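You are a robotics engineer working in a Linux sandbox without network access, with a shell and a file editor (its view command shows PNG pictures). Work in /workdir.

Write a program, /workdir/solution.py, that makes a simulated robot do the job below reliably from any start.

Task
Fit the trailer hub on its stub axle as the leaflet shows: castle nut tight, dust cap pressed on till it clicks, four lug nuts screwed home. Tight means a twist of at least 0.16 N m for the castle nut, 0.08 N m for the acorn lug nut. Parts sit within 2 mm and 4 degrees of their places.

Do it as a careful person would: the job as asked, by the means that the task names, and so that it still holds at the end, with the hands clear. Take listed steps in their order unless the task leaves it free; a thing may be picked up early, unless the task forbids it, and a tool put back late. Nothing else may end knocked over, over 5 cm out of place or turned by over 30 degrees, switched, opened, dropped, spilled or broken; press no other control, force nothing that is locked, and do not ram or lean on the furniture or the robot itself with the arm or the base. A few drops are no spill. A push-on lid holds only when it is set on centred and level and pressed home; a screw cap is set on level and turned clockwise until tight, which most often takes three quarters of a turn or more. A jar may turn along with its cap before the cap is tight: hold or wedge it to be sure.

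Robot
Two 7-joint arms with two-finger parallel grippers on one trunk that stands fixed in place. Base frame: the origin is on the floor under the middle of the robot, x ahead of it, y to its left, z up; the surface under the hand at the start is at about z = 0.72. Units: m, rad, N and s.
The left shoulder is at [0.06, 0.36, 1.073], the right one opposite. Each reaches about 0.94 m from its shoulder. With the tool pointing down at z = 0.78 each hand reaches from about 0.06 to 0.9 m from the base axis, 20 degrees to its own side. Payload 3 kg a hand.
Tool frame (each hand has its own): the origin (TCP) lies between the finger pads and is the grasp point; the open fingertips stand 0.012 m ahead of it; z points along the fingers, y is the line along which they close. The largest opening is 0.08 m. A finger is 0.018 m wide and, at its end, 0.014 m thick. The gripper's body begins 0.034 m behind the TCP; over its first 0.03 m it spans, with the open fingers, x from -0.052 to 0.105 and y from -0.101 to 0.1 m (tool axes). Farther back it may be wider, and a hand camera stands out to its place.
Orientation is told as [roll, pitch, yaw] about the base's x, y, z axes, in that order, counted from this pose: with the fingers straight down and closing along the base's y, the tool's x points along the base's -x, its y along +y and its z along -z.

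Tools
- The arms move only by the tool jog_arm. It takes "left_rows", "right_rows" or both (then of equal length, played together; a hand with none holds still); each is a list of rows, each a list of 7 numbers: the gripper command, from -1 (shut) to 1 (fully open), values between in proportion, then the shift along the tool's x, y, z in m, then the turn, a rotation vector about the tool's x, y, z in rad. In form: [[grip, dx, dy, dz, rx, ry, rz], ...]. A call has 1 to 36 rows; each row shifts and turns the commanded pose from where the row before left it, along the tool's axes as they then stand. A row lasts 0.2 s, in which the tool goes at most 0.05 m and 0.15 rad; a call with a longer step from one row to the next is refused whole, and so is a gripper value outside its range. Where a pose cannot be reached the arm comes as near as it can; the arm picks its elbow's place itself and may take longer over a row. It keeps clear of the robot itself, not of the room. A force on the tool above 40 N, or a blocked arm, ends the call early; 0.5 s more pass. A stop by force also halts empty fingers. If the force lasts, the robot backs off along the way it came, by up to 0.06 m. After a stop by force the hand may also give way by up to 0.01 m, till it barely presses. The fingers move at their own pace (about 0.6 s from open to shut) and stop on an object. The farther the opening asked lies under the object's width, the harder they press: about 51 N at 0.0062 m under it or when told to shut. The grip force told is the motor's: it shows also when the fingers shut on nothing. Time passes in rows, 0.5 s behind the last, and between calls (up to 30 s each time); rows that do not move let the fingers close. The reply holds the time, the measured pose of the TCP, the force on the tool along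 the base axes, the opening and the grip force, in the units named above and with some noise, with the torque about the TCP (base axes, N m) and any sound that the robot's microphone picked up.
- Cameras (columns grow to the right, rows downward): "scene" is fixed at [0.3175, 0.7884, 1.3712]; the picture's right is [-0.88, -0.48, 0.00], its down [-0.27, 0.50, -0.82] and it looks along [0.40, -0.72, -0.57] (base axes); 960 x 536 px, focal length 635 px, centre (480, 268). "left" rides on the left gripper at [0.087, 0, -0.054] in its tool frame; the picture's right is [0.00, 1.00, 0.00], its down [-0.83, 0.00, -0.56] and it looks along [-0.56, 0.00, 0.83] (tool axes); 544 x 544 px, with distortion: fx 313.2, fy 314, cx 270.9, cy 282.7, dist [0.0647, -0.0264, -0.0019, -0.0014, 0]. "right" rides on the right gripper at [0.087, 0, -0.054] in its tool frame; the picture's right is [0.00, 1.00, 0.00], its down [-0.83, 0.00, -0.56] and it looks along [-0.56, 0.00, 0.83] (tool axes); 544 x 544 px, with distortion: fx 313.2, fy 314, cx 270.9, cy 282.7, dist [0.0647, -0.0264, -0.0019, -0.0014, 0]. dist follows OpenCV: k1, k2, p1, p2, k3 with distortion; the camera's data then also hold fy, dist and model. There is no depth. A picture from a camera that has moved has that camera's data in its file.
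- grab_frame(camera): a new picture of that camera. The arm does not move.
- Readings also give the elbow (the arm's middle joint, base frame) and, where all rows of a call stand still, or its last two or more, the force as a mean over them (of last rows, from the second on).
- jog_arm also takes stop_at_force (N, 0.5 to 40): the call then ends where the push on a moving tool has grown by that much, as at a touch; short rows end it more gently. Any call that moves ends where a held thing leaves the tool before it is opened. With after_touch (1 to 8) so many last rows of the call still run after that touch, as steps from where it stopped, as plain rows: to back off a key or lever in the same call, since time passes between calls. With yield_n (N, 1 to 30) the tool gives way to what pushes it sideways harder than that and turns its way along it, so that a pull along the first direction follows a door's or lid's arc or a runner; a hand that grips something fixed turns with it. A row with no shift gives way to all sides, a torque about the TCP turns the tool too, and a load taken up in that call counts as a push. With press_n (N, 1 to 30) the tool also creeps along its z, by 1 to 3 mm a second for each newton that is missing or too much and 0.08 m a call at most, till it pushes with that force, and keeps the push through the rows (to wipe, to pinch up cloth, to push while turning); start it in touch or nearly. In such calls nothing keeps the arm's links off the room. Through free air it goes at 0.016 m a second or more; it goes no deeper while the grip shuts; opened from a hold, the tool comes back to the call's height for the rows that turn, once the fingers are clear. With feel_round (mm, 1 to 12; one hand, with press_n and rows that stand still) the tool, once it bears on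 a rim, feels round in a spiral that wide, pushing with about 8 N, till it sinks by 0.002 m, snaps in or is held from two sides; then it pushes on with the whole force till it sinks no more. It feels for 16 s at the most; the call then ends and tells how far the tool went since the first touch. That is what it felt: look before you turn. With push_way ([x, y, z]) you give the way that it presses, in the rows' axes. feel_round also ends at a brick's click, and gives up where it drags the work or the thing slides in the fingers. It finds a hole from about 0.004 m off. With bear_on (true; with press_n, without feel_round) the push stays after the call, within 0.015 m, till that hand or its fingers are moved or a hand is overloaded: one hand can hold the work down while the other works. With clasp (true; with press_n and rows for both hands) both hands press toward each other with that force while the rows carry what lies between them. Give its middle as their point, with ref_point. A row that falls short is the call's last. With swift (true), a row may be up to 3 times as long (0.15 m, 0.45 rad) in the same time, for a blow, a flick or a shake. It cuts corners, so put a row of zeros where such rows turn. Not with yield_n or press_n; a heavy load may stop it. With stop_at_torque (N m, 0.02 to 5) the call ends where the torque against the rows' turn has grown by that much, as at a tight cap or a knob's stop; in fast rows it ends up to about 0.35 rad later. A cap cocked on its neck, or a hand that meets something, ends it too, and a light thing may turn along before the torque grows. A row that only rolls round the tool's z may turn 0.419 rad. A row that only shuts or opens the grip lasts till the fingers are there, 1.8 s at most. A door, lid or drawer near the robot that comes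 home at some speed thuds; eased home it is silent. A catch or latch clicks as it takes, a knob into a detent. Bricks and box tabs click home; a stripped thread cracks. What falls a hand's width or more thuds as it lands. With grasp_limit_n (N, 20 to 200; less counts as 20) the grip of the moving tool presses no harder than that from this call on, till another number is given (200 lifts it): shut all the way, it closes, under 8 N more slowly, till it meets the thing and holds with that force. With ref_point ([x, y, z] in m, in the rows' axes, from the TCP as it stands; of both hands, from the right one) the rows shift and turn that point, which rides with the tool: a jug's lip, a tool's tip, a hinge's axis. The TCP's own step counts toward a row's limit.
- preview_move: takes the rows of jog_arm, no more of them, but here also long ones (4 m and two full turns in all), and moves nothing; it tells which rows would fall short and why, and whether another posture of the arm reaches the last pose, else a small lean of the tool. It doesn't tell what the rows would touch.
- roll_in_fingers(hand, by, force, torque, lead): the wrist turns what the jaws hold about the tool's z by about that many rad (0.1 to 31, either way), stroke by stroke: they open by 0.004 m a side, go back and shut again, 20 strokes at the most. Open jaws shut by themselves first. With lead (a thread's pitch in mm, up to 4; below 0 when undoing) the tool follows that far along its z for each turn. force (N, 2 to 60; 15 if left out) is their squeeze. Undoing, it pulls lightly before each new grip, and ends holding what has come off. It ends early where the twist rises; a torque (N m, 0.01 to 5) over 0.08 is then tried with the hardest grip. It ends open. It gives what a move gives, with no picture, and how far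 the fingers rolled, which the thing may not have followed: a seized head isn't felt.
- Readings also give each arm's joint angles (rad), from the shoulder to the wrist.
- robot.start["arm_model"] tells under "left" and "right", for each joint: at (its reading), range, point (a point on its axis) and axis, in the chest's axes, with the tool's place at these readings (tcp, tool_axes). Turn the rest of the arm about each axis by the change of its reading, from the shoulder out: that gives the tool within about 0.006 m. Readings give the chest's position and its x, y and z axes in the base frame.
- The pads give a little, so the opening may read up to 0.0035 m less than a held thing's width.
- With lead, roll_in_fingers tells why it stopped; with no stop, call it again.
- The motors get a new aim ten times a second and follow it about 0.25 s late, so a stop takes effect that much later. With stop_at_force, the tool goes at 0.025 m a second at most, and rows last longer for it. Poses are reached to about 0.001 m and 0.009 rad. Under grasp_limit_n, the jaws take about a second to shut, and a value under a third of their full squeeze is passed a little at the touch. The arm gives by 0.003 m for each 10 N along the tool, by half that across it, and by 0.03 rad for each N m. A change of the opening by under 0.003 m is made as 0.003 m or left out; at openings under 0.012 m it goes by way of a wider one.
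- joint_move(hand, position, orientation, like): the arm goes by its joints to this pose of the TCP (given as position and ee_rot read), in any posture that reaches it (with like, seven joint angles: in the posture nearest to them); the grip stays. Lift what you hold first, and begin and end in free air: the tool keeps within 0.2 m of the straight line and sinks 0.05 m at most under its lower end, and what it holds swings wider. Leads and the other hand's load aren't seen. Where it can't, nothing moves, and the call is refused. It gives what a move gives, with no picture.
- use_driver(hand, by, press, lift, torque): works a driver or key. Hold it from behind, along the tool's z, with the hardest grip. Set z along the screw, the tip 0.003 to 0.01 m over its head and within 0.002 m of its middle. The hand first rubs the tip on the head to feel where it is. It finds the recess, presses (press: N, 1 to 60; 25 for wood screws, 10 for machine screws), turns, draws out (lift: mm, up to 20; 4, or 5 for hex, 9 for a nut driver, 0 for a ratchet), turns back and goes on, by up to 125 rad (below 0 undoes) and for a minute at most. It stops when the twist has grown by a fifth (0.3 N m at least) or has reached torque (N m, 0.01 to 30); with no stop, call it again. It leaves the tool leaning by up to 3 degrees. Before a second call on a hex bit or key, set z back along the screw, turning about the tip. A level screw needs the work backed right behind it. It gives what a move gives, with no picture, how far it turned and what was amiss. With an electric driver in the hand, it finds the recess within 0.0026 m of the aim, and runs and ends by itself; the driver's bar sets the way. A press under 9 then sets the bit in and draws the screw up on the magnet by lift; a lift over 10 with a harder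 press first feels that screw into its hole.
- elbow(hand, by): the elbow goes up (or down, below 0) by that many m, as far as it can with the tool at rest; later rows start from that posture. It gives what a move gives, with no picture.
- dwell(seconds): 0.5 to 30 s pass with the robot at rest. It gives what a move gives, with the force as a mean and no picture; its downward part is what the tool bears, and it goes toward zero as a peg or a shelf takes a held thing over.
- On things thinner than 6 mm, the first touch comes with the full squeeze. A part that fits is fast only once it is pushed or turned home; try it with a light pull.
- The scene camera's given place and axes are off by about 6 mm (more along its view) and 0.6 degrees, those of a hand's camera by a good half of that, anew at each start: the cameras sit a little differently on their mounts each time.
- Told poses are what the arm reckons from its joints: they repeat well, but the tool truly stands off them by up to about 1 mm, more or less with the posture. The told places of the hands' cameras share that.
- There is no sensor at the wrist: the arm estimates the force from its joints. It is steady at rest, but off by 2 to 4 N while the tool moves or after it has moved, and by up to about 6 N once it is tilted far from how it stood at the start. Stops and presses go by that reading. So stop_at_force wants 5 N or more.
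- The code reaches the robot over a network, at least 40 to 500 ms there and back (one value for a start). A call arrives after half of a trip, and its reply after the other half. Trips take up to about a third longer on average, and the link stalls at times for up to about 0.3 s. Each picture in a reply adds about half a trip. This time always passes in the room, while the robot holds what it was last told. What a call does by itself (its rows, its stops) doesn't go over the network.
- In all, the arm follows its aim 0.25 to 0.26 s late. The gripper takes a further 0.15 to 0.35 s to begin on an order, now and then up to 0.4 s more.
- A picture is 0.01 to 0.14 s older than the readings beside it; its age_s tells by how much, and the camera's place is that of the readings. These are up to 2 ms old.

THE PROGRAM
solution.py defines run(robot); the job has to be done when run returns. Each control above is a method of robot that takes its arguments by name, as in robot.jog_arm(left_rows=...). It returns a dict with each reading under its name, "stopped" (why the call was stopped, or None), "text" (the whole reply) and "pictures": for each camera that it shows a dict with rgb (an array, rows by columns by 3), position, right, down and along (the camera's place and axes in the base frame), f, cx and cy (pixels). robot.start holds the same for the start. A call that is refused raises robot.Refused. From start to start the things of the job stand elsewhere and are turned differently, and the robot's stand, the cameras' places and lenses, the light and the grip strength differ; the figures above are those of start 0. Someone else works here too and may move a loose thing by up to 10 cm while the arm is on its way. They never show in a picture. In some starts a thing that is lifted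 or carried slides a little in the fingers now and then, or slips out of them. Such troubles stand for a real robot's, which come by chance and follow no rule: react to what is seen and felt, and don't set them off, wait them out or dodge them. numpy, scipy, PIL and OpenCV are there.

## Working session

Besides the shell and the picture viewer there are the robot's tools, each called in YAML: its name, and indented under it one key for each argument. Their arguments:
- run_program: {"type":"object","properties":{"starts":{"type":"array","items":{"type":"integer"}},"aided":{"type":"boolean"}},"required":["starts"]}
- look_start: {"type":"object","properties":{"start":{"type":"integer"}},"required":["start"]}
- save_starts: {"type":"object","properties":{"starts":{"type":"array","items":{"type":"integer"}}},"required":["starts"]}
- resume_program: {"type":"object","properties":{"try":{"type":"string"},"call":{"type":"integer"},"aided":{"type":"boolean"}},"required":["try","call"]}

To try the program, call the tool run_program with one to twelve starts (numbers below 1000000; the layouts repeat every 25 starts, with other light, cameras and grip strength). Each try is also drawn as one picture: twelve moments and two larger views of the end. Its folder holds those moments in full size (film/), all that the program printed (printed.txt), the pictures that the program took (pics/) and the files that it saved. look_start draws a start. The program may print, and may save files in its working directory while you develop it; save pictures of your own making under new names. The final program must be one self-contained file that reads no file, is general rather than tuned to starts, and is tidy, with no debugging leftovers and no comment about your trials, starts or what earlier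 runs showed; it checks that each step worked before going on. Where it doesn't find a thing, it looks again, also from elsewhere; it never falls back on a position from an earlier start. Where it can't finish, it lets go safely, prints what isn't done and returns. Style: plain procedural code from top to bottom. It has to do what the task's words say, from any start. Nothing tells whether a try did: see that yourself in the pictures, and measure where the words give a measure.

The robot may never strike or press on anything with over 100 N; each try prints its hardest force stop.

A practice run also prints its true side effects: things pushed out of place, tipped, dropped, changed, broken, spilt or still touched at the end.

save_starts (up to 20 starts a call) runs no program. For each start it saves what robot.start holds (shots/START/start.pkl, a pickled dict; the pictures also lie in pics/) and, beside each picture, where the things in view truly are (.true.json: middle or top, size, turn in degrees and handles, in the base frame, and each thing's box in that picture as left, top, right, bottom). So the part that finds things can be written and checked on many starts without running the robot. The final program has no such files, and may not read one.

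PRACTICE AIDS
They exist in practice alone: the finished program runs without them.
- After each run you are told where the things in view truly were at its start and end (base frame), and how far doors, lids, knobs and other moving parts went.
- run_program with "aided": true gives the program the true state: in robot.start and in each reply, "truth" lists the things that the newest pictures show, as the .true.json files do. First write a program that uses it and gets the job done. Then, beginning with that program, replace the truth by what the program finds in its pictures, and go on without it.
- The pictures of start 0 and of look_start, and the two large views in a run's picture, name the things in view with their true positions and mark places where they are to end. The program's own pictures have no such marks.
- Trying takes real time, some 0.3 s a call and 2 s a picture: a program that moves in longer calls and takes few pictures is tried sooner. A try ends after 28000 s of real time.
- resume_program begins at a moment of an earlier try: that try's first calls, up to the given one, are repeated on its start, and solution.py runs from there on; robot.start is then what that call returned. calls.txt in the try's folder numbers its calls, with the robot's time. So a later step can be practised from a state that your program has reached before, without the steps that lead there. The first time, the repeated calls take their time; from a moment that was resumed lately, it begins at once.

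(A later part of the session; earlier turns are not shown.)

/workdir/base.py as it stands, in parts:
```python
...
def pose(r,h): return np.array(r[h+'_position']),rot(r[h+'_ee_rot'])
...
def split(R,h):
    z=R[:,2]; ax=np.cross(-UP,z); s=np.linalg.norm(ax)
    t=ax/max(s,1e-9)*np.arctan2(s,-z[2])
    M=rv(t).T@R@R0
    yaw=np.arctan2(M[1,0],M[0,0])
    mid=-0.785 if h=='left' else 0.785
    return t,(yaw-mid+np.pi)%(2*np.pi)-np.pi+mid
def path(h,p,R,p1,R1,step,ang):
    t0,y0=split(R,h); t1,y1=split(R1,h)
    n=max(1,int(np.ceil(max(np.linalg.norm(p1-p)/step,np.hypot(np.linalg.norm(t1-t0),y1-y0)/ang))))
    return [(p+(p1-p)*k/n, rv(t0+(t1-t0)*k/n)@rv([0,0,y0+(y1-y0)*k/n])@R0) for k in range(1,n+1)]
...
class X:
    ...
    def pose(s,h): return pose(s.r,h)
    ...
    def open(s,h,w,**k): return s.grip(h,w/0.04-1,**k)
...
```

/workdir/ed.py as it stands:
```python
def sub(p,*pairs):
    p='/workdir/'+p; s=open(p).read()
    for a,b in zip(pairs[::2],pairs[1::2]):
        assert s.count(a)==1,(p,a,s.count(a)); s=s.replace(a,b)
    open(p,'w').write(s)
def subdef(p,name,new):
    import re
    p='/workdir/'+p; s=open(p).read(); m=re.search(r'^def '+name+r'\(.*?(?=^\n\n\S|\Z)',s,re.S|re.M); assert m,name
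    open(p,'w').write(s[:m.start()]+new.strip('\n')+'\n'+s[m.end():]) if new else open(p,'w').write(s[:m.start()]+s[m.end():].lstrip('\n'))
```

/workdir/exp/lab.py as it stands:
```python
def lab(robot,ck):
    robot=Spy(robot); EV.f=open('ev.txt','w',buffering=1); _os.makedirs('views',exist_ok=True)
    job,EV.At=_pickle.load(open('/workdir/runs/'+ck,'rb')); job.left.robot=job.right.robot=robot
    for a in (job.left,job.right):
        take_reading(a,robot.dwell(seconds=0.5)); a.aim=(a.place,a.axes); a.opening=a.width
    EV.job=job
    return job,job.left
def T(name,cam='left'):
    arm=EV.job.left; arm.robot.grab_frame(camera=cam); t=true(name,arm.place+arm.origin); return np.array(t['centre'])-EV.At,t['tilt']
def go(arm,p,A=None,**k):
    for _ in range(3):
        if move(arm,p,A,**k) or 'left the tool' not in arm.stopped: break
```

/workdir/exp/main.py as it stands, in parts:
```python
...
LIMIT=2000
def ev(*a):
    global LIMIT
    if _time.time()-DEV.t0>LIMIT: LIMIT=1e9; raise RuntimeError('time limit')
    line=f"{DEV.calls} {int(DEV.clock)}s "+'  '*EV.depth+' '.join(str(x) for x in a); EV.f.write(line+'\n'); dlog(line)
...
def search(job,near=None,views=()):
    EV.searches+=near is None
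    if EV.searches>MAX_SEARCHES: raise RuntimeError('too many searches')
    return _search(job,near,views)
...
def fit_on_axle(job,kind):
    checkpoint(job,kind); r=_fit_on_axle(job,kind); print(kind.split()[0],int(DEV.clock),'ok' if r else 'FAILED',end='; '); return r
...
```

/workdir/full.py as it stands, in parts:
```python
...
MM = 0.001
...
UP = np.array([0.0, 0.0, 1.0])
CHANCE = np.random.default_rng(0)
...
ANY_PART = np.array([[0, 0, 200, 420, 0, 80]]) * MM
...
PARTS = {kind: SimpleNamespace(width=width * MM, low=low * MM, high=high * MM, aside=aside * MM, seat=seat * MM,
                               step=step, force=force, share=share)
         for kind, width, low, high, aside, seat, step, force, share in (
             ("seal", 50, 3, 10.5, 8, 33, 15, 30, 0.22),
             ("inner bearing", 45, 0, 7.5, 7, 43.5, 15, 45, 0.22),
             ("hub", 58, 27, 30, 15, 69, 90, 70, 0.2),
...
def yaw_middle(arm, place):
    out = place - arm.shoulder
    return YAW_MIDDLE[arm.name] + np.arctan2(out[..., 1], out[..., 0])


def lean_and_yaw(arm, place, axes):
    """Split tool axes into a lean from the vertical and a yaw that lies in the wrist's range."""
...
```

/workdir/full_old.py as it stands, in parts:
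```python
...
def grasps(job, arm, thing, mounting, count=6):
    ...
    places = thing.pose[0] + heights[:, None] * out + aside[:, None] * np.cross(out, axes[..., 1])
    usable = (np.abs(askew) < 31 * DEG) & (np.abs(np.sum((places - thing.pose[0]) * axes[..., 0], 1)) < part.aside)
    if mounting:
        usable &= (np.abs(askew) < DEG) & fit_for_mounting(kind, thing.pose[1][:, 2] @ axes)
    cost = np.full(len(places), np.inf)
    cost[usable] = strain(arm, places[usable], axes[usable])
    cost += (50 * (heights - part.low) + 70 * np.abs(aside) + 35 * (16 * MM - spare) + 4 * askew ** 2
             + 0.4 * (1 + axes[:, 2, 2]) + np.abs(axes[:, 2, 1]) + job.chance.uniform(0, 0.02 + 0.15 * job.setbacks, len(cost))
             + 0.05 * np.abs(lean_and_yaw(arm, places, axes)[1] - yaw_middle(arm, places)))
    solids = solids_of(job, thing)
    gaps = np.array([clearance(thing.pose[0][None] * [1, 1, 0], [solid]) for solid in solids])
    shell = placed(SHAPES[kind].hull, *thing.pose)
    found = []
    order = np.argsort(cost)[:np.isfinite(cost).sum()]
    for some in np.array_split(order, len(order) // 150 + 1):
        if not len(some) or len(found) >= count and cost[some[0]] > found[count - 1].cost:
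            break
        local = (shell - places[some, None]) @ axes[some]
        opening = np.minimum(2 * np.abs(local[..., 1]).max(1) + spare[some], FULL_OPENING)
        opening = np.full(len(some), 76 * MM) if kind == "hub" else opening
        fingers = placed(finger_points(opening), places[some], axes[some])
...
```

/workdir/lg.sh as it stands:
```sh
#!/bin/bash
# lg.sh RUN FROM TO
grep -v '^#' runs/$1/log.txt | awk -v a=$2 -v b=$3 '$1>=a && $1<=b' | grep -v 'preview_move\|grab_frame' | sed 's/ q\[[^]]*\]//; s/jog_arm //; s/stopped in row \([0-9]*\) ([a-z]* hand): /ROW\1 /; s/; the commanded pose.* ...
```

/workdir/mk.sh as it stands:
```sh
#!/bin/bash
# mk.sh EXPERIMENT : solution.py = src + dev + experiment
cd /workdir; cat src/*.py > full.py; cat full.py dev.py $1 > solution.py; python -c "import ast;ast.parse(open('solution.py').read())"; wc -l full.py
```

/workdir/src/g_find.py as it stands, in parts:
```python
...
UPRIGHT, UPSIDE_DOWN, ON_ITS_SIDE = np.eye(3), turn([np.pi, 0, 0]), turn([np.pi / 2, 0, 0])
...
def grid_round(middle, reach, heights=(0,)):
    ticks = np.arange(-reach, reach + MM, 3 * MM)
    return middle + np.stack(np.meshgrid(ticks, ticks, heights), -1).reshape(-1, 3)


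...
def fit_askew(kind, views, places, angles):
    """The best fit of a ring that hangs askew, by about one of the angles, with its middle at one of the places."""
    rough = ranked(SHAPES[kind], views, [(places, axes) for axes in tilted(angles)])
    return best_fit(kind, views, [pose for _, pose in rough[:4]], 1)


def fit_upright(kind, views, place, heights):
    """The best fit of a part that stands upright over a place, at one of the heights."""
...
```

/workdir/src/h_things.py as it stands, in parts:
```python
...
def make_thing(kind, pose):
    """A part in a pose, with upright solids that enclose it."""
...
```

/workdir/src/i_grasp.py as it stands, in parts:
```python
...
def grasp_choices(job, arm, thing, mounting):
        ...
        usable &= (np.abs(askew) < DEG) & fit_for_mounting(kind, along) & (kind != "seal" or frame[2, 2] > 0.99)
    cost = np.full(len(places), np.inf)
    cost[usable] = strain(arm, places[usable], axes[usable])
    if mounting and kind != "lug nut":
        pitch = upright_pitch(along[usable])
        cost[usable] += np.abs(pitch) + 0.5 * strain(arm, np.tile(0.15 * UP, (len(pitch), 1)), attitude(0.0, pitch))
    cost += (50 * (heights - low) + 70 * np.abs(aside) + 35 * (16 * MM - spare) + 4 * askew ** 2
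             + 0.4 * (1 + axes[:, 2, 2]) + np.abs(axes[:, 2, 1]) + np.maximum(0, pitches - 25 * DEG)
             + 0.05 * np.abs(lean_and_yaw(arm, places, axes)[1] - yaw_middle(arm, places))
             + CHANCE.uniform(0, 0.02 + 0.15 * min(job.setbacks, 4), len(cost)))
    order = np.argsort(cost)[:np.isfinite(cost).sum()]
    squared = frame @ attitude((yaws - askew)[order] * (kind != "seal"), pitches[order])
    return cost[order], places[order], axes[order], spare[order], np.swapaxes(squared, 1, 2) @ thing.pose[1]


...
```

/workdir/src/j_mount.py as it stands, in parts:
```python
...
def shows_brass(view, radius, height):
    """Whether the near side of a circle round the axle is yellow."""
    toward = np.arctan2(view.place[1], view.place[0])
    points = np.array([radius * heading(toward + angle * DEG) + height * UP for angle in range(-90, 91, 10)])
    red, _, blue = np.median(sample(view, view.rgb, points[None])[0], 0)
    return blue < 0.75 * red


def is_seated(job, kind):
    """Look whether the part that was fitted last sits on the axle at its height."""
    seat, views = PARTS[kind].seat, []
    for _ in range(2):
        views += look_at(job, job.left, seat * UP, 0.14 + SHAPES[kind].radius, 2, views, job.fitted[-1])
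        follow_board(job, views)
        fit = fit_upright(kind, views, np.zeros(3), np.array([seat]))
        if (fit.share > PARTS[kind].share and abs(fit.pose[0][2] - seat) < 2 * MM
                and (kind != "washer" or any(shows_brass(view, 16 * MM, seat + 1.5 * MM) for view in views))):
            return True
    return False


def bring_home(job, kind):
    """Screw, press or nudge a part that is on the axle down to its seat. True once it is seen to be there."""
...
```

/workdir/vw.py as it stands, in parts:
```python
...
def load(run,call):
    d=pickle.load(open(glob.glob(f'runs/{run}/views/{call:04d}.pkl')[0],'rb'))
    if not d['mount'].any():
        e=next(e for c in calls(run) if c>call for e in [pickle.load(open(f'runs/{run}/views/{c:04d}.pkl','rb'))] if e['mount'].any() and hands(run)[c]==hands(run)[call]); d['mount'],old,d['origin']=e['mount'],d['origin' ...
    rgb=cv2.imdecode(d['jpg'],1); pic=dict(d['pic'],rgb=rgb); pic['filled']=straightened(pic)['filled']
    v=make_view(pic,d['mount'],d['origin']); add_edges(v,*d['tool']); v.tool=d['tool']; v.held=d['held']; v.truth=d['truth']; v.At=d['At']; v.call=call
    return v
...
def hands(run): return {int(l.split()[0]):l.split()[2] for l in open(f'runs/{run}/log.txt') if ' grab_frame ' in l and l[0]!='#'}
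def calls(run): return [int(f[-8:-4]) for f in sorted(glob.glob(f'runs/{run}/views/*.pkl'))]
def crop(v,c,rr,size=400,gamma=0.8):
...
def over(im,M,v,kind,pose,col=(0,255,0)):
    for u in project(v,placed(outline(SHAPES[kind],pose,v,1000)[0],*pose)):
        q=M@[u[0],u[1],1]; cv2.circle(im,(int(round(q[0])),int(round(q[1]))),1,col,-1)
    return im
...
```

```bash
cd /workdir; ls runs/036_start162/*.pkl | tr '\n' ' '; grep -n '^\(291\|617\|545\|675\) ' runs/036_start170/calls.txt runs/036_start162/calls.txt runs/036_start167/calls.txt runs/036_start168/calls.txt | cut -c1-120; head -3 runs/036_start170/calls.txt | cut -c1-200; cat > exp/e43.py <<'E'
MAX_SEARCHES=4; LIMIT=3000
def run(robot):
    c=robot.start['clock']
    ck,kind,near=min([(466,'036_start170/ck_188.pkl','hub',(-18,209)),(939,CK162,'castle nut',(-63,-71)),(764,'036_start167/ck_410.pkl','washer',(-100,-76)),(1063,'036_start168/ck_585.pkl','washer',(-107,-156))],key=lambda t:abs(t[0]-c))[1:]
    job,arm=lab(robot,ck); job.loose=[t for t in job.loose if t.kind!=kind]; job.setbacks=2
    if kind=='hub': job.unknown=ANY_PART
    try:
        search(job,np.array([*near,0])*MM); print(fit_on_axle(job,kind))
    except Exception: print(_tb.format_exc()[-300:])
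E
CK=$(ls runs/036_start162/ck_*.pkl | sort -t_ -k3 -n | tail -1 | sed 's/runs\///'); (cat exp/main.py exp/lab.py; echo "CK162='$CK'"; cat exp/e43.py) > exp/cur.py; ./mk.sh exp/cur.py; echo $CK
```

```text
runs/036_start162/ck_203.pkl runs/036_start162/ck_236.pkl runs/036_start162/ck_269.pkl runs/036_start162/ck_367.pkl runs/036_start162/ck_579.pkl runs/036_start162/ck_93.pkl runs/036_start170/calls.txt:291:291 466.4 s grab_frame
runs/036_start162/calls.txt:291:291 423.4 s jog_arm
runs/036_start162/calls.txt:545:545 835.7 s jog_arm
runs/036_start162/calls.txt:617:617 939.6 s grab_frame
runs/036_start162/calls.txt:675:675 1025.8 s jog_arm
runs/036_start167/calls.txt:291:291 431.4 s jog_arm
runs/036_start167/calls.txt:545:545 764.5 s grab_frame
runs/036_start167/calls.txt:617:617 879.5 s preview_move
runs/036_start167/calls.txt:675:675 971.5 s preview_move
runs/036_start168/calls.txt:291:291 459.9 s jog_arm
runs/036_start168/calls.txt:545:545 887.0 s grab_frame
runs/036_start168/calls.txt:617:617 986.9 s grab_frame
runs/036_start168/calls.txt:675:675 1063.2 s grab_frame
1 3.7 s jog_arm
2 4.8 s joint_move
3 5.1 s preview_move
1774 full.py
036_start162/ck_579.pkl
```

```bash
cd /workdir; sed -i "s/c=robot.start\['clock'\]/c=robot.dwell(seconds=0.5)['clock']/" exp/e43.py; (cat exp/main.py exp/lab.py; echo "CK162='036_start162/ck_579.pkl'"; cat exp/e43.py) > exp/cur.py; ./mk.sh exp/cur.py
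```

```text
1774 full.py
```

resume_program:
  try: "036_start170"
  call: 291
  aided: true

```text
start 170: the program ran to its end; ended at 748 s after 151 calls; force stops 0; side effects: none; picture: runs/037_start170/film.png
truly, at the start (base frame, m): grease seal middle [0.66, 0.285, 0.743], turned -90.0 degrees; taper bearing middle [0.66, 0.365, 0.747], turned -90.0 degrees; taper bearing middle [0.66, -0.045, 0.747], turned -90.0 degrees; alloy trailer hub middle [0.805, 0.429, 0.77], turned 112.0 degrees; spindle washer middle [0.66, -0.125, 0.741], turned -90.0 degrees; castle nut middle [0.735, -0.061, 0.739], turned -71.0 degrees; dust cap middle [0.696, -0.215, 0.75], turned -5.0 degrees; acorn lug nut middle [0.65, 0.118, 0.742], turned 53.0 degrees; acorn lug nut middle [0.842, -0.236, 0.742], turned -179.0 degrees; acorn lug nut middle [0.885, -0.042, 0.742], turned -81.0 degrees; acorn lug nut middle [0.765, -0.115, 0.742], turned 162.0 degrees; stub axle middle [0.765, 0.12, 0.795], turned -90.0 degrees; trailer hub board middle [0.755, 0.12, 0.734], turned -90.0 degrees
truly, at the end (base frame, m): taper bearing middle [0.657, -0.029, 0.747], turned -91.0 degrees; alloy trailer hub middle [0.766, 0.12, 0.801], turned -180.0 degrees; spindle washer middle [0.66, -0.125, 0.741], turned -90.0 degrees; castle nut middle [0.735, -0.061, 0.739], turned -71.0 degrees; dust cap middle [0.696, -0.215, 0.75], turned -5.0 degrees; acorn lug nut middle [0.658, 0.147, 0.742], turned 83.0 degrees; acorn lug nut middle [0.842, -0.236, 0.742], turned -179.0 degrees; acorn lug nut middle [0.631, 0.03, 0.742], turned -90.0 degrees; acorn lug nut middle [0.765, -0.115, 0.742], turned 162.0 degrees; stub axle middle [0.765, 0.12, 0.795], turned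 -90.0 degrees; trailer hub board middle [0.755, 0.12, 0.734], turned -90.0 degrees; trailer hub leaflet middle [1.076, 0.121, 0.853], turned -95.0 degrees
hub 747 ok; True
```

resume_program:
  try: "036_start162"
  call: 617
  aided: true

```text
start 162: the program ran to its end; ended at 1199 s after 184 calls; force stops 0; side effects: none; picture: runs/038_start162/film.png
truly, at the start (base frame, m): grease seal middle [0.66, 0.285, 0.743], turned -90.0 degrees; taper bearing middle [0.66, 0.365, 0.747], turned -90.0 degrees; taper bearing middle [0.66, -0.045, 0.747], turned -90.0 degrees; alloy trailer hub middle [0.752, 0.419, 0.77], turned 91.0 degrees; spindle washer middle [0.66, -0.125, 0.741], turned -90.0 degrees; castle nut middle [0.79, -0.052, 0.739], turned -21.0 degrees; dust cap middle [0.603, -0.239, 0.747], turned 106.0 degrees; acorn lug nut middle [0.675, 0.006, 0.742], turned 167.0 degrees; acorn lug nut middle [0.723, -0.064, 0.742], turned -178.0 degrees; acorn lug nut middle [0.603, 0.059, 0.742], turned 125.0 degrees; acorn lug nut middle [0.778, -0.288, 0.731], turned 78.0 degrees; stub axle middle [0.765, 0.12, 0.795], turned -90.0 degrees
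truly, at the end (base frame, m): taper bearing middle [0.765, 0.12, 0.835], turned 27.0 degrees; alloy trailer hub middle [0.765, 0.12, 0.801], turned 96.0 degrees; spindle washer middle [0.765, 0.12, 0.843], turned -167.0 degrees; castle nut middle [0.702, 0.048, 0.749], turned -20.0 degrees; dust cap middle [0.603, -0.239, 0.747], turned 105.0 degrees; acorn lug nut middle [0.675, 0.006, 0.742], turned 167.0 degrees; acorn lug nut middle [0.719, -0.068, 0.742], turned -167.0 degrees; acorn lug nut middle [0.603, 0.059, 0.742], turned 125.0 degrees; acorn lug nut middle [0.778, -0.288, 0.731], turned 78.0 degrees; stub axle middle [0.765, 0.12, 0.795], turned -90.0 degrees; trailer hub board middle [0.755, 0.12, 0.734], turned -90.0 degrees; trailer hub leaflet middle [1.06, 0.202, 0.853], turned -85.0 degrees
castle 1199 FAILED; False
```

resume_program:
  try: "036_start167"
  call: 545
  aided: true

```text
start 167: the program ran to its end; ended at 871 s after 80 calls; force stops 0; side effects: none; picture: runs/039_start167/film.png
truly, at the start (base frame, m): grease seal middle [0.66, 0.335, 0.743], turned -90.0 degrees; taper bearing middle [0.66, 0.415, 0.747], turned -90.0 degrees; taper bearing middle [0.66, 0.005, 0.747], turned -90.0 degrees; alloy trailer hub middle [0.835, 0.41, 0.77], turned 73.0 degrees; spindle washer middle [0.66, -0.075, 0.741], turned -90.0 degrees; castle nut middle [0.82, -0.095, 0.739], turned 91.0 degrees; dust cap middle [0.605, 0.162, 0.75], turned -24.0 degrees; acorn lug nut middle [0.641, 0.082, 0.742], turned 176.0 degrees; acorn lug nut middle [0.744, -0.211, 0.731], turned -41.0 degrees; acorn lug nut middle [0.872, -0.118, 0.742], turned -151.0 degrees; acorn lug nut middle [0.88, 0.204, 0.742], turned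 -26.0 degrees; stub axle middle [0.765, 0.17, 0.795], turned -90.0 degrees
truly, at the end (base frame, m): taper bearing middle [0.765, 0.17, 0.835], turned 34.0 degrees; alloy trailer hub middle [0.765, 0.17, 0.801], turned 90.0 degrees; spindle washer middle [0.765, 0.17, 0.843], turned 144.0 degrees; castle nut middle [0.82, -0.095, 0.739], turned 91.0 degrees; dust cap middle [0.605, 0.162, 0.75], turned -24.0 degrees; acorn lug nut middle [0.641, 0.082, 0.742], turned 176.0 degrees; acorn lug nut middle [0.744, -0.211, 0.731], turned -41.0 degrees; acorn lug nut middle [0.872, -0.118, 0.742], turned -151.0 degrees; acorn lug nut middle [0.791, 0.019, 0.742], turned -59.0 degrees; stub axle middle [0.765, 0.17, 0.795], turned -90.0 degrees; trailer hub board middle [0.755, 0.17, 0.734], turned -90.0 degrees; trailer hub leaflet middle [1.041, 0.209, 0.853], turned -91.0 degrees
washer 870 ok; True
```

resume_program:
  try: "036_start168"
  call: 675
  aided: true

```text
start 168: the program ran to its end; ended at 1171 s after 72 calls; force stops 0; side effects: none; picture: runs/040_start168/film.png
truly, at the start (base frame, m): grease seal middle [0.66, 0.185, 0.743], turned -90.0 degrees; taper bearing middle [0.66, 0.265, 0.747], turned -90.0 degrees; taper bearing middle [0.66, -0.145, 0.747], turned -90.0 degrees; alloy trailer hub middle [0.786, 0.266, 0.77], turned 14.0 degrees; spindle washer middle [0.66, -0.225, 0.741], turned -90.0 degrees; castle nut middle [0.723, -0.326, 0.739], turned -135.0 degrees; dust cap middle [0.577, -0.201, 0.748], turned -12.0 degrees; acorn lug nut middle [0.897, -0.157, 0.742], turned 60.0 degrees; acorn lug nut middle [0.627, 0.063, 0.742], turned 41.0 degrees; acorn lug nut middle [0.874, -0.089, 0.742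], turned -132.0 degrees; acorn lug nut middle [0.595, -0.008, 0.742], turned -175.0 degrees; stub axle middle [0.765, 0.02, 0.795], turned -90.0 degrees
truly, at the end (base frame, m): taper bearing middle [0.765, 0.02, 0.835], turned 42.0 degrees; alloy trailer hub middle [0.765, 0.02, 0.801], turned 0.0 degrees; spindle washer middle [0.765, 0.02, 0.853], turned -57.0 degrees; castle nut middle [0.723, -0.326, 0.739], turned -135.0 degrees; dust cap middle [0.577, -0.202, 0.748], turned -12.0 degrees; acorn lug nut middle [0.629, -0.07, 0.742], turned -61.0 degrees; acorn lug nut middle [0.627, 0.063, 0.742], turned 41.0 degrees; acorn lug nut middle [0.595, -0.008, 0.742], turned -175.0 degrees; stub axle middle [0.765, 0.02, 0.795], turned -90.0 degrees; trailer hub board middle [0.755, 0.02, 0.734], turned -90.0 degrees; trailer hub leaflet middle [1.065, 0.017, 0.853], turned -84.0 degrees
washer 1170 ok; True
```

```bash
cd /workdir; tail -22 runs/040_start168/ev.txt | cut -c1-200; echo; grep -v 'inspect\|close' runs/038_start162/ev.txt | cut -c1-200 | sed -n 1,40p; export OMP_NUM_THREADS=1; python vw.py 0,0,113,45 040_start168:$(ls runs/040_start168/views | tail -3 | sed 's/.pkl//; s/^0*//' | paste -sd,)
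```

```text
48 1139s         close washer fit[(-14.5,149.0,1.4) tilt0 dir171 sh0.53 sc659] 3 views  TRUE d(0.5,0.0,-0.4) y-109 t0
48 1139s       < inspect  = washer(-14.5,149.0,1.5) tilt0 dir171 TRUE d(0.5,0.0,-0.5) y-109 t0 
48 1139s     < carry_out  = False 
48 1139s     > carry_out  plan[washer (-14.5,149.0,1.5) L m=True c=0.38]
48 1139s       > pick_up  L washer(-14.5,149.0,1.5) tilt0 dir171 TRUE d(0.5,0.0,-0.5) y-109 t0 [grasp[(-14.5,149.0,12.8) pitch0 o54 c0.38] x6]
54 1149s       < pick_up  = True 
54 1149s     < carry_out  = True 
54 1149s   < fetch  = True cpu3
54 1149s   > put_on_axle  L
55 1149s       way 55 70 84 106 127 146 147 147 151
57 1152s       see_held washer True was (0.6,-0.0,11.9) up-0 fit (0.5,-0.0,11.6) up-0 sh 0.34 0.34 0.34 0.34 0.33 0.34 0.21 sc150 w36.8  TRUE in hand (0.2,-0.3,12.0) t0
57 1152s     < bring_over  L (0.0,0.0,139.5) 0.0000 = True 
57 1152s     < lowest_height  L = 0.1115 
63 1160s       stop l (0.3,-0.1,132.7) goal (0.6,0.0,123.8) F [-2.6 -2.4  2.2] w37.1 stopped in row 1 (left hand): the force on the tool changed  
63 1160s     < lower_onto L 0.1275 0.1275 0.1115 # = True 
63 1160s     steer (-0.5,0.0,-0.4) (0.3,-0.4,0.1) (-0.4,-0.3,0.1) (-0.5,-0.3,-0.1) end (-0.4,-0.2,120.8)
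65 1162s   < put_on_axle  = True 
65 1162s   > bring_home  washer
71 1170s       upright washer fit[(0.1,0.9,112.4) tilt1 dir85 sh0.27 sc160] yaw3 2 views  TRUE d(-0.1,-0.9,8.6) y-57 t16
71 1170s     < is_seated  washer = True 
71 1170s   < bring_home  = True 
71 1170s < fit_on_axle  = True cpu4

2 943s > search  (-63.0,-71.0,0.0) []
14 958s   found castle nut(-63.2,-71.2,17.5) tilt0 dir-96 TRUE d(0.2,-0.8,-0.5) y-20 t0
14 958s   lacking [] 4 views
14 958s < search  = None cpu6
15 964s CHECKPOINT castle nut
15 964s > fit_on_axle  castle nut
15 964s   > fetch  castle nut
15 964s     > carry_out  plan[castle nut (-63.2,-71.2,17.5) L m=True c=0.55]
24 976s     < carry_out  = False 
24 976s     > carry_out  plan[castle nut (-63.0,-71.4,17.5) L m=True c=0.68]
24 976s       > pick_up  L castle nut(-63.0,-71.4,17.5) tilt0 dir-59 TRUE d(-0.0,-0.6,-0.5) y-20 t0 [grasp[(-63.0,-71.4,25.0) pitch-0 o46 c0.68] x6]
28 983s         stop l (-62.7,-71.6,36.4) goal (-63.0,-71.4,25.0) F [-0.8 -2.3  1.1] w45.4 stopped in row 5 (left hand): the force on the tool changed  
29 985s       < pick_up  = False 
29 985s       > recover  L
29 985s       < recover  = None 
29 985s     < carry_out  = False 
29 985s     > carry_out  plan[castle nut (-63.0,-71.4,17.5) L m=True c=0.77]
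38 996s     < carry_out  = False 
38 996s     > carry_out  plan[castle nut (-63.4,-71.3,17.5) L m=True c=0.85]
38 996s       > pick_up  L castle nut(-63.4,-71.3,17.5) tilt0 dir29 TRUE d(0.4,-0.7,-0.5) y-20 t0 [grasp[(-63.4,-71.3,23.5) pitch0 o39 c0.85] x6]
42 1003s         stop l (-63.5,-71.9,36.2) goal (-63.4,-71.3,23.5) F [ 2.2 -1.2  3. ] w40.3 stopped in row 4 (left hand): the force on the tool changed  
43 1004s       < pick_up  = False 
43 1004s       > recover  L
43 1004s       < recover  = None 
43 1004s     < carry_out  = False 
43 1004s     > carry_out  plan[castle nut (-63.4,-71.3,17.5) L m=True c=0.69]
52 1015s     < carry_out  = False 
52 1015s     > carry_out  plan[castle nut (-63.6,-71.4,17.5) L m=True c=0.71]
52 1015s       > pick_up  L castle nut(-63.6,-71.4,17.5) tilt0 dir-25 TRUE d(0.6,-0.6,-0.5) y-20 t0 [grasp[(-63.6,-71.4,26.5) pitch0 o46 c0.71] x6]
56 1022s         stop l (-63.8,-71.3,36.4) goal (-63.6,-71.4,26.5) F [-1.4 -0.8  1.7] w45.2 stopped in row 4 (left hand): the force on the tool changed  
57 1024s       < pick_up  = False 
57 1024s       > recover  L
57 1024s       < recover  = None 
57 1024s     < carry_out  = False 
57 1024s     > carry_out  plan[castle nut (-63.6,-71.4,17.5) L m=True c=0.47]
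66 1034s     < carry_out  = False 
66 1034s     > carry_out  plan[castle nut (-63.3,-71.2,17.5) L m=True c=0.74]
66 1034s       > pick_up  L castle nut(-63.3,-71.2,17.5) tilt0 dir118 TRUE d(0.3,-0.8,-0.5) y-20 t0 [grasp[(-63.3,-71.2,25.0) pitch0 o46 c0.74] x6]
70 1041s         stop l (-63.3,-71.9,36.4) goal (-63.3,-71.2,25.0) F [-1.2  0.1  1.2] w45.8 stopped in row 4 (left hand): the force on the tool changed  
71 1042s       < pick_up  = False 
```

View /workdir/v/a.png

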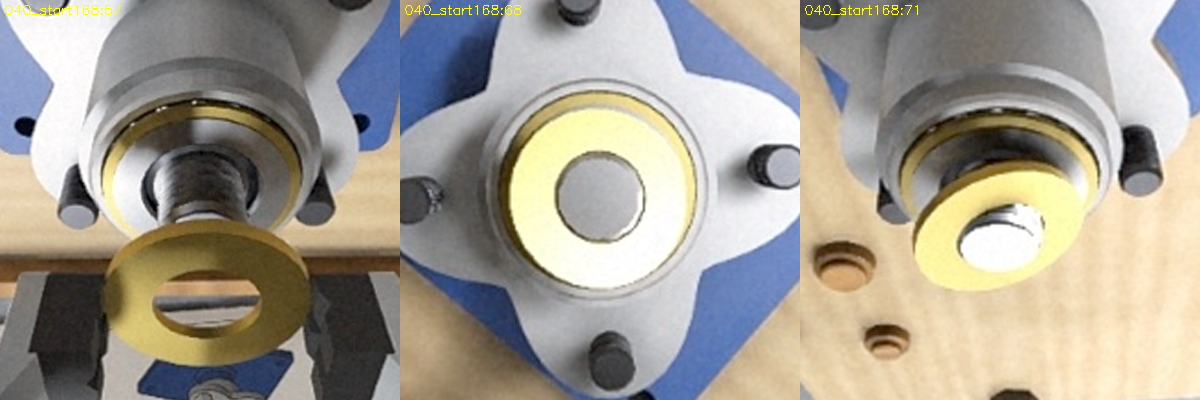

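```bash
cd /workdir; ./lg.sh 038_start162 1 200 | grep touch | cut -c1-170 | head -12; grep -h 'upright washer' runs/0[23]*/ev.txt | awk '{for(i=1;i<=NF;i++) if($i ~ /^sh0/) print $i,$(i+1),$(i+3),$(NF-2),$NF}' | sort | uniq | awk '{printf "%s | ", $0}'; echo; grep -h -A1 'lower_onto L 0.1275 0.1275' runs/0[23]*/ev.txt | grep -o 'end.*' | tr '\n' ' '; python - <<'E'
import cv2,glob
f=sorted(glob.glob('/workdir/runs/038_start162/film/*'));print(f[:20])
E
```

```text
28 983.3 l n=5 {'force': 7} p[0.7018,0.048,0.7684] r[0.0,-0.007,0.702] F[-0.8,-2.3,1.1] T[0.22,-0.18,0.07] w0.0454 g0.0 ROW5 touch
42 1003.5 l n=4 {'force': 7} p[0.701,0.0477,0.7682] r[-0.002,-0.005,0.698] F[2.2,-1.2,3.0] T[0.1,-0.02,0.0] w0.0403 g0.0 ROW4 touch
56 1022.9 l n=4 {'force': 7} p[0.7007,0.0483,0.7684] r[0.0,0.002,0.707] F[-1.4,-0.8,1.7] T[0.13,-0.2,-0.05] w0.0452 g0.0 ROW4 touch
70 1041.8 l n=4 {'force': 7} p[0.7012,0.0477,0.7684] r[0.004,-0.004,0.703] F[-1.2,0.1,1.2] T[-0.13,0.02,0.03] w0.0458 g0.0 ROW4 touch
84 1061.1 l n=4 {'force': 7} p[0.7015,0.048,0.7684] r[0.002,-0.003,0.703] F[0.7,0.6,0.1] T[-0.15,-0.01,0.09] w0.045 g0.1 ROW4 touch
98 1080.0 l n=4 {'force': 7} p[0.7017,0.048,0.7683] r[0.003,0.0,0.7] F[2.2,0.2,-0.2] T[-0.07,0.16,0.1] w0.0401 g0.0 ROW4 touch
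112 1099.4 l n=4 {'force': 7} p[0.7016,0.0478,0.7685] r[-0.005,-0.005,0.705] F[-1.2,0.1,1.5] T[0.1,-0.03,0.15] w0.045 g0.0 ROW4 touch
126 1118.8 l n=4 {'force': 7} p[0.7014,0.048,0.7683] r[-0.007,-0.005,0.708] F[-1.4,-1.2,0.6] T[0.09,-0.21,0.03] w0.0458 g0.1 ROW4 touch
140 1138.9 l n=4 {'force': 7} p[0.7017,0.0481,0.7682] r[-0.004,-0.007,0.703] F[-1.3,0.4,1.0] T[0.06,-0.25,0.18] w0.0448 g0.2 ROW4 touch
154 1158.4 l n=4 {'force': 7} p[0.7012,0.048,0.7685] r[0.003,-0.002,0.707] F[0.5,0.7,0.6] T[-0.21,0.07,-0.07] w0.0448 g0.0 ROW4 touch
168 1178.3 l n=5 {'force': 7} p[0.7017,0.0479,0.7684] r[0.0,-0.005,0.709] F[-0.6,1.4,2.2] T[-0.1,-0.06,0.08] w0.0448 g0.0 ROW5 touch
182 1198.0 l n=5 {'force': 7} p[0.7019,0.0483,0.7682] r[-0.003,-0.009,0.702] F[0.1,-0.1,2.8] T[-0.06,-0.09,0.01] w0.045 g0.0 ROW5 touch
sh0.18 sc171] 4 d(-120.5,-76.1,-93.9) t55 | sh0.19 sc172] 4 d(136.7,-278.1,-100.5) t30 | sh0.21 sc197] 4 d(137.0,-278.2,-100.2) t30 | sh0.21 sc219] 4 d(-120.4,-76.2,-93.5) t55 | sh0.22 sc222] 4 d(-120.7,-75.6,-93.8) t55 | sh0.22 sc238] 4 d(-120.3,-76.0,-93.9) t55 | sh0.23 sc117] 2 d(0.1,0.2,0.1) t0 | sh0.25 sc137] 2 d(135.8,-278.2,-102.2) t30 | sh0.25 sc144] 2 d(-121.3,-76.2,-93.6) t55 | sh0.25 sc155] 2 d(-120.6,-75.9,-93.9) t55 | sh0.25 sc278] 4 d(136.9,-277.3,-99.4) t30 | sh0.26 sc150] 2 d(136.5,-276.0,-102.4) t30 | sh0.26 sc282] 4 d(136.9,-277.7,-99.9) t30 | sh0.28 sc182] 2 d(-120.8,-76.9,-94.9) t55 | sh0.29 sc176] 2 d(135.2,-279.1,-102.3) t30 | sh0.29 sc184] 2 d(-122.0,-77.3,-94.4) t55 | sh0.29 sc184] 2 d(135.7,-278.8,-104.0) t30 | sh0.29 sc188] 2 d(0.9,-0.4,-0.5) t0 | sh0.29 sc193] 2 d(0.3,-0.6,-0.1) t0 | sh0.29 sc371] 4 d(-0.1,-1.2,-1.1) t3 | sh0.30 sc202] 2 d(0.0,-0.4,-2.5) t3 | sh0.31 sc200] 2 d(0.8,-0.1,-0.8) t0 | sh0.31 sc214] 2 d(0.0,-0.0,0.6) t2 | sh0.31 sc218] 2 d(-0.3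,0.5,-0.6) t0 | sh0.32 sc212] 2 d(0.9,-0.3,-1.3) t0 | sh0.32 sc222] 2 d(-0.8,0.4,-1.0) t3 | sh0.33 sc217] 2 d(0.8,0.1,-0.2) t0 | sh0.33 sc232] 2 d(0.2,-0.3,-1.4) t0 | sh0.34 sc239] 2 d(-0.2,-0.3,-1.5) t2 | sh0.35 sc239] 2 d(0.3,0.2,-0.9) t0 | sh0.35 sc244] 2 d(0.7,-0.8,0.5) t1 | sh0.38 sc263] 2 d(0.7,0.8,-1.3) t0 | sh0.39 sc271] 2 d(-0.3,1.3,-0.7) t0 | sh0.40 sc278] 2 d(-0.0,0.1,-0.7) t2 | 
end (0.6,-0.2,117.4) end (0.0,0.2,117.1) end (-0.5,0.2,117.0) end (-0.1,-0.2,118.8) end (-0.1,-0.0,117.0) end (0.6,-0.1,116.8) end (0.3,0.1,117.4) end (-0.3,1.6,117.0) end (-0.2,0.0,117.9) end (0.1,0.3,118.5) end (0.6,0.1,113.2) end (-0.5,0.1,113.8) end (-0.6,0.0,113.2) end (-0.0,0.2,113.4) end (0.5,-0.1,113.3) end (0.2,-0.3,115.4) end (0.1,1.0,113.6) ['/workdir/runs/038_start162/film/00_0s.png', '/workdir/runs/038_start162/film/01_39s.png', '/workdir/runs/038_start162/film/02_77s.png', '/workdir/runs/038_start162/film/03_116s.png', '/workdir/runs/038_start162/film/04_198s.png', '/workdir/runs/038_start162/film/05_286s.png', '/workdir/runs/038_start162/film/06_403s.png', '/workdir/runs/038_start162/film/07_553s.png', '/workdir/runs/038_start162/film/08_755s.png', '/workdir/runs/038_start162/film/09_892s.png', '/workdir/runs/038_start162/film/10_1045s.png', '/workdir/runs/038_start162/film/11_1199s.png']
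```

```bash
cd /workdir; export OMP_NUM_THREADS=1 OPENBLAS_NUM_THREADS=1; cat > t38.py <<'E'
from vw import *
import re,time
kind=sys.argv[1]
for f in sorted(glob.glob('runs/0[234]*/ev.txt'))[::-1]:
    run=f.split('/')[1]
    if not glob.glob(f'runs/{run}/views/*.pkl'): continue
    done=0
    for l in open(f):
        if 'upright '+kind in l and ' 2 views' in l and done<1:
            done+=1
            c=int(l.split()[0]); cs=[k for k in calls(run) if k<=c][-2:]
            try: views=[load(run,k) for k in cs]
            except Exception as e: print(run,'x'); continue
            seat=PARTS[kind].seat; t=time.time()
            fit=fit_upright(kind,views,np.zeros(3),np.array([seat]))
            riv=fit_askew(kind,views,grid_round(np.zeros(3),0,np.arange(seat+5*MM,seat+17*MM,2*MM)),(0,8,16))
            print(run,'seat %.2f %.0f z%.1f'%(fit.share,fit.score,fit.pose[0][2]*1000),'rival %.2f %.0f z%.1f t%.0f'%(riv.share,riv.score,riv.pose[0][2]*1000,np.degrees(np.arccos(riv.pose[1][2,2]))),l[l.find('TRUE'):].strip(),'%.0fs'%(time.time()-t))
E
python t38.py washer 2>&1 | head -30
```

```text
040_start168 seat 0.37 248 z120.5 rival 0.49 389 z123.6 t14 TRUE d(-0.1,-0.9,8.6) y-57 t16 0s
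039_start167 seat 0.31 215 z112.2 rival 0.31 220 z111.5 t7 TRUE d(0.2,-0.3,-1.4) y144 t0 0s
036_start169 seat 0.29 179 z113.2 rival 0.30 188 z114.0 t2 TRUE d(0.0,-0.4,-2.5) y37 t3 0s
036_start167 seat 0.25 151 z109.4 rival 0.31 206 z110.6 t5 TRUE d(-121.3,-76.2,-93.6) y112 t55 0s
036_start166 seat 0.31 207 z112.5 rival 0.33 227 z113.7 t2 TRUE d(-0.2,-0.3,-1.5) y-61 t2 0s
036_start165 seat 0.33 228 z111.8 rival 0.33 227 z111.9 t4 TRUE d(0.3,0.2,-0.9) y-1 t0 0s
036_start162 seat 0.26 146 z112.0 rival 0.32 211 z115.8 t10 TRUE d(135.7,-278.8,-104.0) y-139 t30 0s
030_start160 seat 0.29 186 z112.6 rival 0.28 182 z113.4 t7 TRUE d(-0.8,0.4,-1.0) y-58 t3 0s
025_start143 seat 0.28 176 z112.5 rival 0.28 176 z113.5 t6 TRUE d(0.8,0.1,-0.2) y-72 t0 0s
025_start141 seat 0.36 240 z111.6 rival 0.36 243 z112.4 t5 TRUE d(-0.3,1.3,-0.7) y0 t0 0s
025_start138 seat 0.28 174 z111.3 rival 0.29 191 z111.3 t10 TRUE d(0.9,-0.4,-0.5) y1 t0 0s
025_start137 seat 0.34 235 z111.3 rival 0.35 252 z111.5 t5 TRUE d(0.7,-0.8,0.5) y0 t1 0s
025_start133 seat 0.29 189 z112.2 rival 0.32 215 z111.1 t6 TRUE d(0.9,-0.3,-1.3) y1 t0 0s
025_start131 seat 0.35 236 z112.4 rival 0.36 237 z112.4 t1 TRUE d(0.7,0.8,-1.3) y-36 t0 0s
025_start130 seat 0.29 200 z112.7 rival 0.30 208 z114.3 t8 TRUE d(-0.3,0.5,-0.6) y0 t0 0s
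025_start127 seat 0.22 112 z111.4 rival 0.27 172 z118.0 t19 TRUE d(0.1,0.2,0.1) y-46 t0 0s
024_start124 seat 0.31 211 z111.4 rival 0.31 219 z112.2 t8 TRUE d(0.0,-0.0,0.6) y1 t2 0s
024_start116 seat 0.30 195 z112.0 rival 0.33 221 z110.9 t6 TRUE d(0.8,-0.1,-0.8) y-13 t0 0s
024_start106 seat 0.27 173 z112.0 rival 0.29 186 z111.0 t7 TRUE d(0.3,-0.6,-0.1) y-37 t0 0s
```

```bash
cd /workdir; export OMP_NUM_THREADS=1 OPENBLAS_NUM_THREADS=1; python t38.py "outer bearing" 2>&1 | cut -c5-110| head -22; echo; grep -h 'upright \(inner\|seal\|hub\|castle\|dust\)' runs/0[23]*/ev.txt | python -c "
import sys,re,collections
D=collections.defaultdict(list)
S={'seal':33,'inner':43.5,'hub':69,'castle':121,'dust':118}
for l in sys.stdin:
    k=l.split()[3]; z=float(re.search(r'fit\[\([^,]*,[^,]*,([^)]*)\)',l)[1]); sh=float(re.search(r'sh(-?[\d.]+)',l)[1]); m=re.search(r'TRUE d\(([^,]*),([^,]*),([^)]*)\).* t(\d+)',l)
    if not m: continue
    tz=z+float(m[3]); ok=abs(tz-S[k])<1.6 and abs(float(m[1]))<3 and int(m[4])<5
    D[k,ok,abs(z-S[k])<2].append(sh)
for k in sorted(D): print(k,len(D[k]),min(D[k]),max(D[k]))
"
```

```text
start169 seat 0.17 143 z102.4 rival 0.20 207 z104.3 t5 TRUE d(-171.1,-41.4,-83.4) y58 t138 0s
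start168 seat 0.32 383 z108.6 rival 0.34 414 z108.4 t8 TRUE d(1.0,0.5,-0.4) y43 t172 0s
start167 seat 0.39 547 z103.2 rival 0.40 569 z103.3 t1 TRUE d(0.1,0.3,-0.4) y34 t180 0s
start166 seat 0.40 556 z104.6 rival 0.40 560 z104.7 t2 TRUE d(0.3,0.4,-0.6) y-43 t177 0s
start165 seat 0.36 458 z102.7 rival 0.37 479 z102.6 t1 TRUE d(-0.5,0.1,0.3) y57 t180 0s
start162 seat 0.39 516 z104.9 rival 0.41 544 z104.9 t5 TRUE d(0.1,0.2,0.1) y18 t175 0s
start161 seat 0.42 601 z103.2 rival 0.43 616 z103.1 t1 TRUE d(-0.1,0.4,-0.2) y-10 t180 0s
start160 seat 0.39 548 z104.0 rival 0.40 574 z104.2 t4 TRUE d(-0.3,-0.0,-0.2) y-22 t176 0s
start150 seat 0.41 550 z102.5 rival 0.41 552 z102.4 t1 TRUE d(0.4,-0.2,0.5) y-2 t180 0s
start143 seat 0.38 514 z103.5 rival 0.39 537 z103.7 t2 TRUE d(0.4,0.5,-0.5) y2 t180 0s
start141 seat 0.41 558 z102.6 rival 0.42 581 z102.7 t1 TRUE d(-0.4,0.7,0.4) y-62 t180 0s
start138 seat 0.36 465 z102.9 rival 0.36 473 z103.1 t0 TRUE d(0.5,-0.2,0.0) y-26 t180 0s
start137 seat 0.39 515 z105.4 rival 0.39 523 z105.5 t3 TRUE d(0.0,-0.2,-0.5) y-16 t176 0s
start133 seat 0.41 574 z103.0 rival 0.42 593 z103.2 t1 TRUE d(-0.1,-0.4,-0.1) y-14 t180 0s
start131 seat 0.39 525 z102.5 rival 0.39 542 z102.6 t1 TRUE d(-0.6,-0.2,0.4) y-13 t179 0s
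start130 seat 0.37 515 z103.7 rival 0.38 538 z103.8 t1 TRUE d(-0.3,0.2,-0.8) y-14 t180 0s
start127 seat 0.34 428 z103.9 rival 0.35 452 z104.0 t1 TRUE d(0.3,0.2,0.0) y-13 t179 0s
start124 seat 0.37 492 z103.3 rival 0.37 504 z103.2 t3 TRUE d(-0.2,-0.0,0.6) y-13 t178 0s
start116 seat 0.36 468 z102.7 rival 0.37 486 z102.7 t1 TRUE d(-0.0,0.2,0.3) y-57 t180 0s
start106 seat 0.11 23 z102.5 rival 0.22 205 z110.8 t12 TRUE d(1.3,-0.7,7.5) y-47 t170 0s

('castle', True, True) 15 0.27 0.35
('dust', True, True) 14 0.42 0.5
('hub', False, False) 2 0.01 0.01
('hub', False, True) 7 -0.01 0.01
('hub', True, True) 57 0.12 0.44
('inner', False, False) 8 0.2 0.25
('inner', True, True) 22 0.27 0.35
('seal', False, False) 16 0.15 0.25
('seal', False, True) 21 0.05 0.41
('seal', True, True) 23 0.33 0.43
```

```bash
cd /workdir; grep  'upright seal' runs/0[23]*/ev.txt | python -c "
import sys,re,collections
for l in sys.stdin:
    z=float(re.search(r'fit\[\([^,]*,[^,]*,([^)]*)\)',l)[1]); sh=float(re.search(r'sh(-?[\d.]+)',l)[1]); m=re.search(r'TRUE d\(([^,]*),([^,]*),([^)]*)\).* t(\d+)',l)
    if not m: continue
    tz=z+float(m[3]); ok=abs(tz-33)<1.6 and abs(float(m[1]))<3 and int(m[4])<5
    if not ok and abs(z-33)<2 and sh>0.18: print(l[5:].strip().replace('  ',''))
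"; grep 'upright hub' runs/0[23]*/ev.txt | grep 'sh0.1' | cut -c6-170 | sed 's/  */ /g' | head -8; grep -h -A3 'upright outer' runs/036_start168/ev.txt | cut -c1-170 | head -14
```

```text
030_start161/ev.txt:238 344s upright seal fit[(-0.4,0.1,33.7) tilt0 dir-129 sh0.41 sc544] yaw-1 2 viewsTRUE d(0.4,-0.1,-0.7) y5 t180
024_start106/ev.txt:787 1353s upright hub fit[(-0.5,0.6,69.8) tilt0 dir86 sh0.18 sc612] yaw88 3 views TRUE d(0.5,-0.6,-0.8) y178 t0
024_start106/ev.txt:830 1509s upright hub fit[(-1.5,-1.1,68.9) tilt1 dir-90 sh0.16 sc520] yaw80 3 views TRUE d(1.5,0.1,0.1) y170 t0
024_start106/ev.txt:847 1537s upright hub fit[(-1.1,-1.6,69.1) tilt0 dir-27 sh0.17 sc592] yaw-3 3 views TRUE d(1.1,1.6,-0.1) y88 t1
024_start106/ev.txt:898 1638s upright hub fit[(-1.3,-0.3,69.4) tilt0 dir123 sh0.17 sc504] yaw87 3 views TRUE d(1.3,0.3,-0.4) y87 t0
024_start106/ev.txt:957 1830s upright hub fit[(-1.4,-1.3,68.8) tilt0 dir-176 sh0.16 sc499] yaw78 3 views TRUE d(1.4,0.3,0.2) y78 t0
024_start106/ev.txt:974 1859s upright hub fit[(-0.8,-1.2,68.6) tilt0 dir64 sh0.15 sc451] yaw-2 3 views TRUE d(1.8,1.2,0.4) y-1 t1
024_start106/ev.txt:1034 1959s upright hub fit[(-0.5,-0.6,68.9) tilt1 dir12 sh0.18 sc600] yaw89 3 views TRUE d(1.5,0.6,0.1) y-1 t1
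024_start106/ev.txt:1096 2063s upright hub fit[(-1.0,0.1,69.2) tilt0 dir-134 sh0.18 sc568] yaw88 3 views TRUE d(1.0,-0.1,-0.2) y-2 t0
568 912s       upright outer bearing fit[(0.0,0.5,108.4) tilt8 dir30 sh0.34 sc410] yaw4 2 views  TRUE d(1.0,0.5,-0.4) y43 t172
574 919s       upright outer bearing fit[(0.2,0.3,107.9) tilt5 dir35 sh0.30 sc761] yaw5 4 views  TRUE d(0.8,0.7,0.1) y43 t172
574 919s     < is_seated  outer bearing = False 
574 919s     > push_down  L outer bearing -1.5708
578 928s     < push_down  = None 
584 933s       upright outer bearing fit[(-0.1,-0.2,103.7) tilt1 dir101 sh0.40 sc525] yaw-0 2 views  TRUE d(0.1,0.2,0.3) y42 t180
584 933s     < is_seated  outer bearing = True 
584 933s   < bring_home  = True 
584 933s < fit_on_axle  = True cpu43
```

```bash
cd /workdir; cat > /tmp/p.py <<'E'
import sys; sys.path.insert(0,'/workdir')
from ed import *
sub('src/j_mount.py','''def is_seated(job, kind):''','''def washer_lies_flat(views, fit):
    """The bearing under it looks much like a washer: it has to show brass, and not fit better up on the thread."""
    seat = PARTS["washer"].seat
    caught = fit_askew("washer", views, (seat + np.arange(5, 17, 2)[:, None] * MM) * UP, (0, 8, 16))
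    if caught.pose[0][2] > seat + 4 * MM and caught.share > max(1.2 * fit.share, 0.33):
        return False
    return any(shows_brass(view, 16 * MM, seat + 1.5 * MM) for view in views)


def is_seated(job, kind):''','''(kind != "washer" or any(shows_brass(view, 16 * MM, seat + 1.5 * MM) for view in views))):''','''(kind != "washer" or washer_lies_flat(views, fit))):''')
sub('src/i_grasp.py','''lean_and_yaw(arm, places, axes)[1] - yaw_middle(arm, places))
             + CHANCE.uniform(0, 0.02 + 0.15 * min(job.setbacks, 4), len(cost)))
''','''lean_and_yaw(arm, places, axes)[1] - yaw_middle(arm, places)))
    # After setbacks chance has a say, so that the same grasp isn't tried over and over.
    doubt = 0.12 * min(job.setbacks, 5)
    cost += CHANCE.uniform(0, 0.02 + doubt, len(cost)) + doubt * (1 + np.cos(yaws + CHANCE.uniform(0, 2 * np.pi)))
''')
E
python /tmp/p.py; cat > exp/e43.py <<'E'
MAX_SEARCHES=4; LIMIT=3000
def run(robot):
    c=robot.dwell(seconds=0.5)['clock']
    try:
        if c<1000:
            job,arm=lab(robot,'036_start162/ck_579.pkl'); kind='castle nut'; job.loose=[t for t in job.loose if t.kind!=kind]; job.setbacks=1
            job.fitted=[make_thing(t.kind,t.pose) for t in job.fitted]
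            search(job,np.array([-63,-71,0])*MM); print(fit_on_axle(job,kind))
        else:
            job,arm=lab(robot,'036_start168/ck_585.pkl'); kind='washer'; job.loose=[t for t in job.loose if t.kind!=kind]
            job.fitted.append(make_thing(kind,(PARTS[kind].seat*UP,UPRIGHT))); print(T('washer'),bring_home(job,kind),T('washer'))
    except Exception: print(_tb.format_exc()[-300:])
E
cat exp/main.py exp/lab.py exp/e43.py > exp/cur.py; ./mk.sh exp/cur.py; grep -n '116[0-9]\.' runs/040_start168/calls.txt
```

```text
1785 full.py
739:739 1160.0 s jog_arm
740:740 1161.2 s jog_arm
741:741 1162.5 s jog_arm
742:742 1162.8 s preview_move
743:743 1167.8 s jog_arm
744:744 1167.9 s grab_frame
745:745 1168.1 s preview_move
```

resume_program:
  try: "040_start168"
  call: 741
  aided: true

```text
start 168: the program ran to its end; ended at 1174 s after 11 calls; force stops 0; side effects: none; picture: runs/041_start168/film.png
truly, at the start (base frame, m): grease seal middle [0.66, 0.185, 0.743], turned -90.0 degrees; taper bearing middle [0.66, 0.265, 0.747], turned -90.0 degrees; taper bearing middle [0.66, -0.145, 0.747], turned -90.0 degrees; alloy trailer hub middle [0.786, 0.266, 0.77], turned 14.0 degrees; spindle washer middle [0.66, -0.225, 0.741], turned -90.0 degrees; castle nut middle [0.723, -0.326, 0.739], turned -135.0 degrees; dust cap middle [0.577, -0.201, 0.748], turned -12.0 degrees; acorn lug nut middle [0.897, -0.157, 0.742], turned 60.0 degrees; acorn lug nut middle [0.627, 0.063, 0.742], turned 41.0 degrees; acorn lug nut middle [0.874, -0.089, 0.742], turned -132.0 degrees; acorn lug nut middle [0.595, -0.008, 0.742], turned -175.0 degrees; stub axle middle [0.765, 0.02, 0.795], turned -90.0 degrees
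truly, at the end (base frame, m): taper bearing middle [0.765, 0.02, 0.835], turned 42.0 degrees; alloy trailer hub middle [0.765, 0.02, 0.801], turned 0.0 degrees; spindle washer middle [0.765, 0.02, 0.844], turned -59.0 degrees; castle nut middle [0.723, -0.326, 0.739], turned -135.0 degrees; dust cap middle [0.577, -0.202, 0.748], turned -12.0 degrees; acorn lug nut middle [0.629, -0.07, 0.742], turned -61.0 degrees; acorn lug nut middle [0.627, 0.063, 0.742], turned 41.0 degrees; acorn lug nut middle [0.595, -0.008, 0.742], turned -175.0 degrees; stub axle middle [0.765, 0.02, 0.795], turned -90.0 degrees; trailer hub board middle [0.755, 0.02, 0.734], turned -90.0 degrees; trailer hub leaflet middle [1.065, 0.017, 0.853], turned -84.0 degrees
(array([0.   , 0.   , 0.112]), 0) True (array([0.   , 0.   , 0.112]), 0)
```

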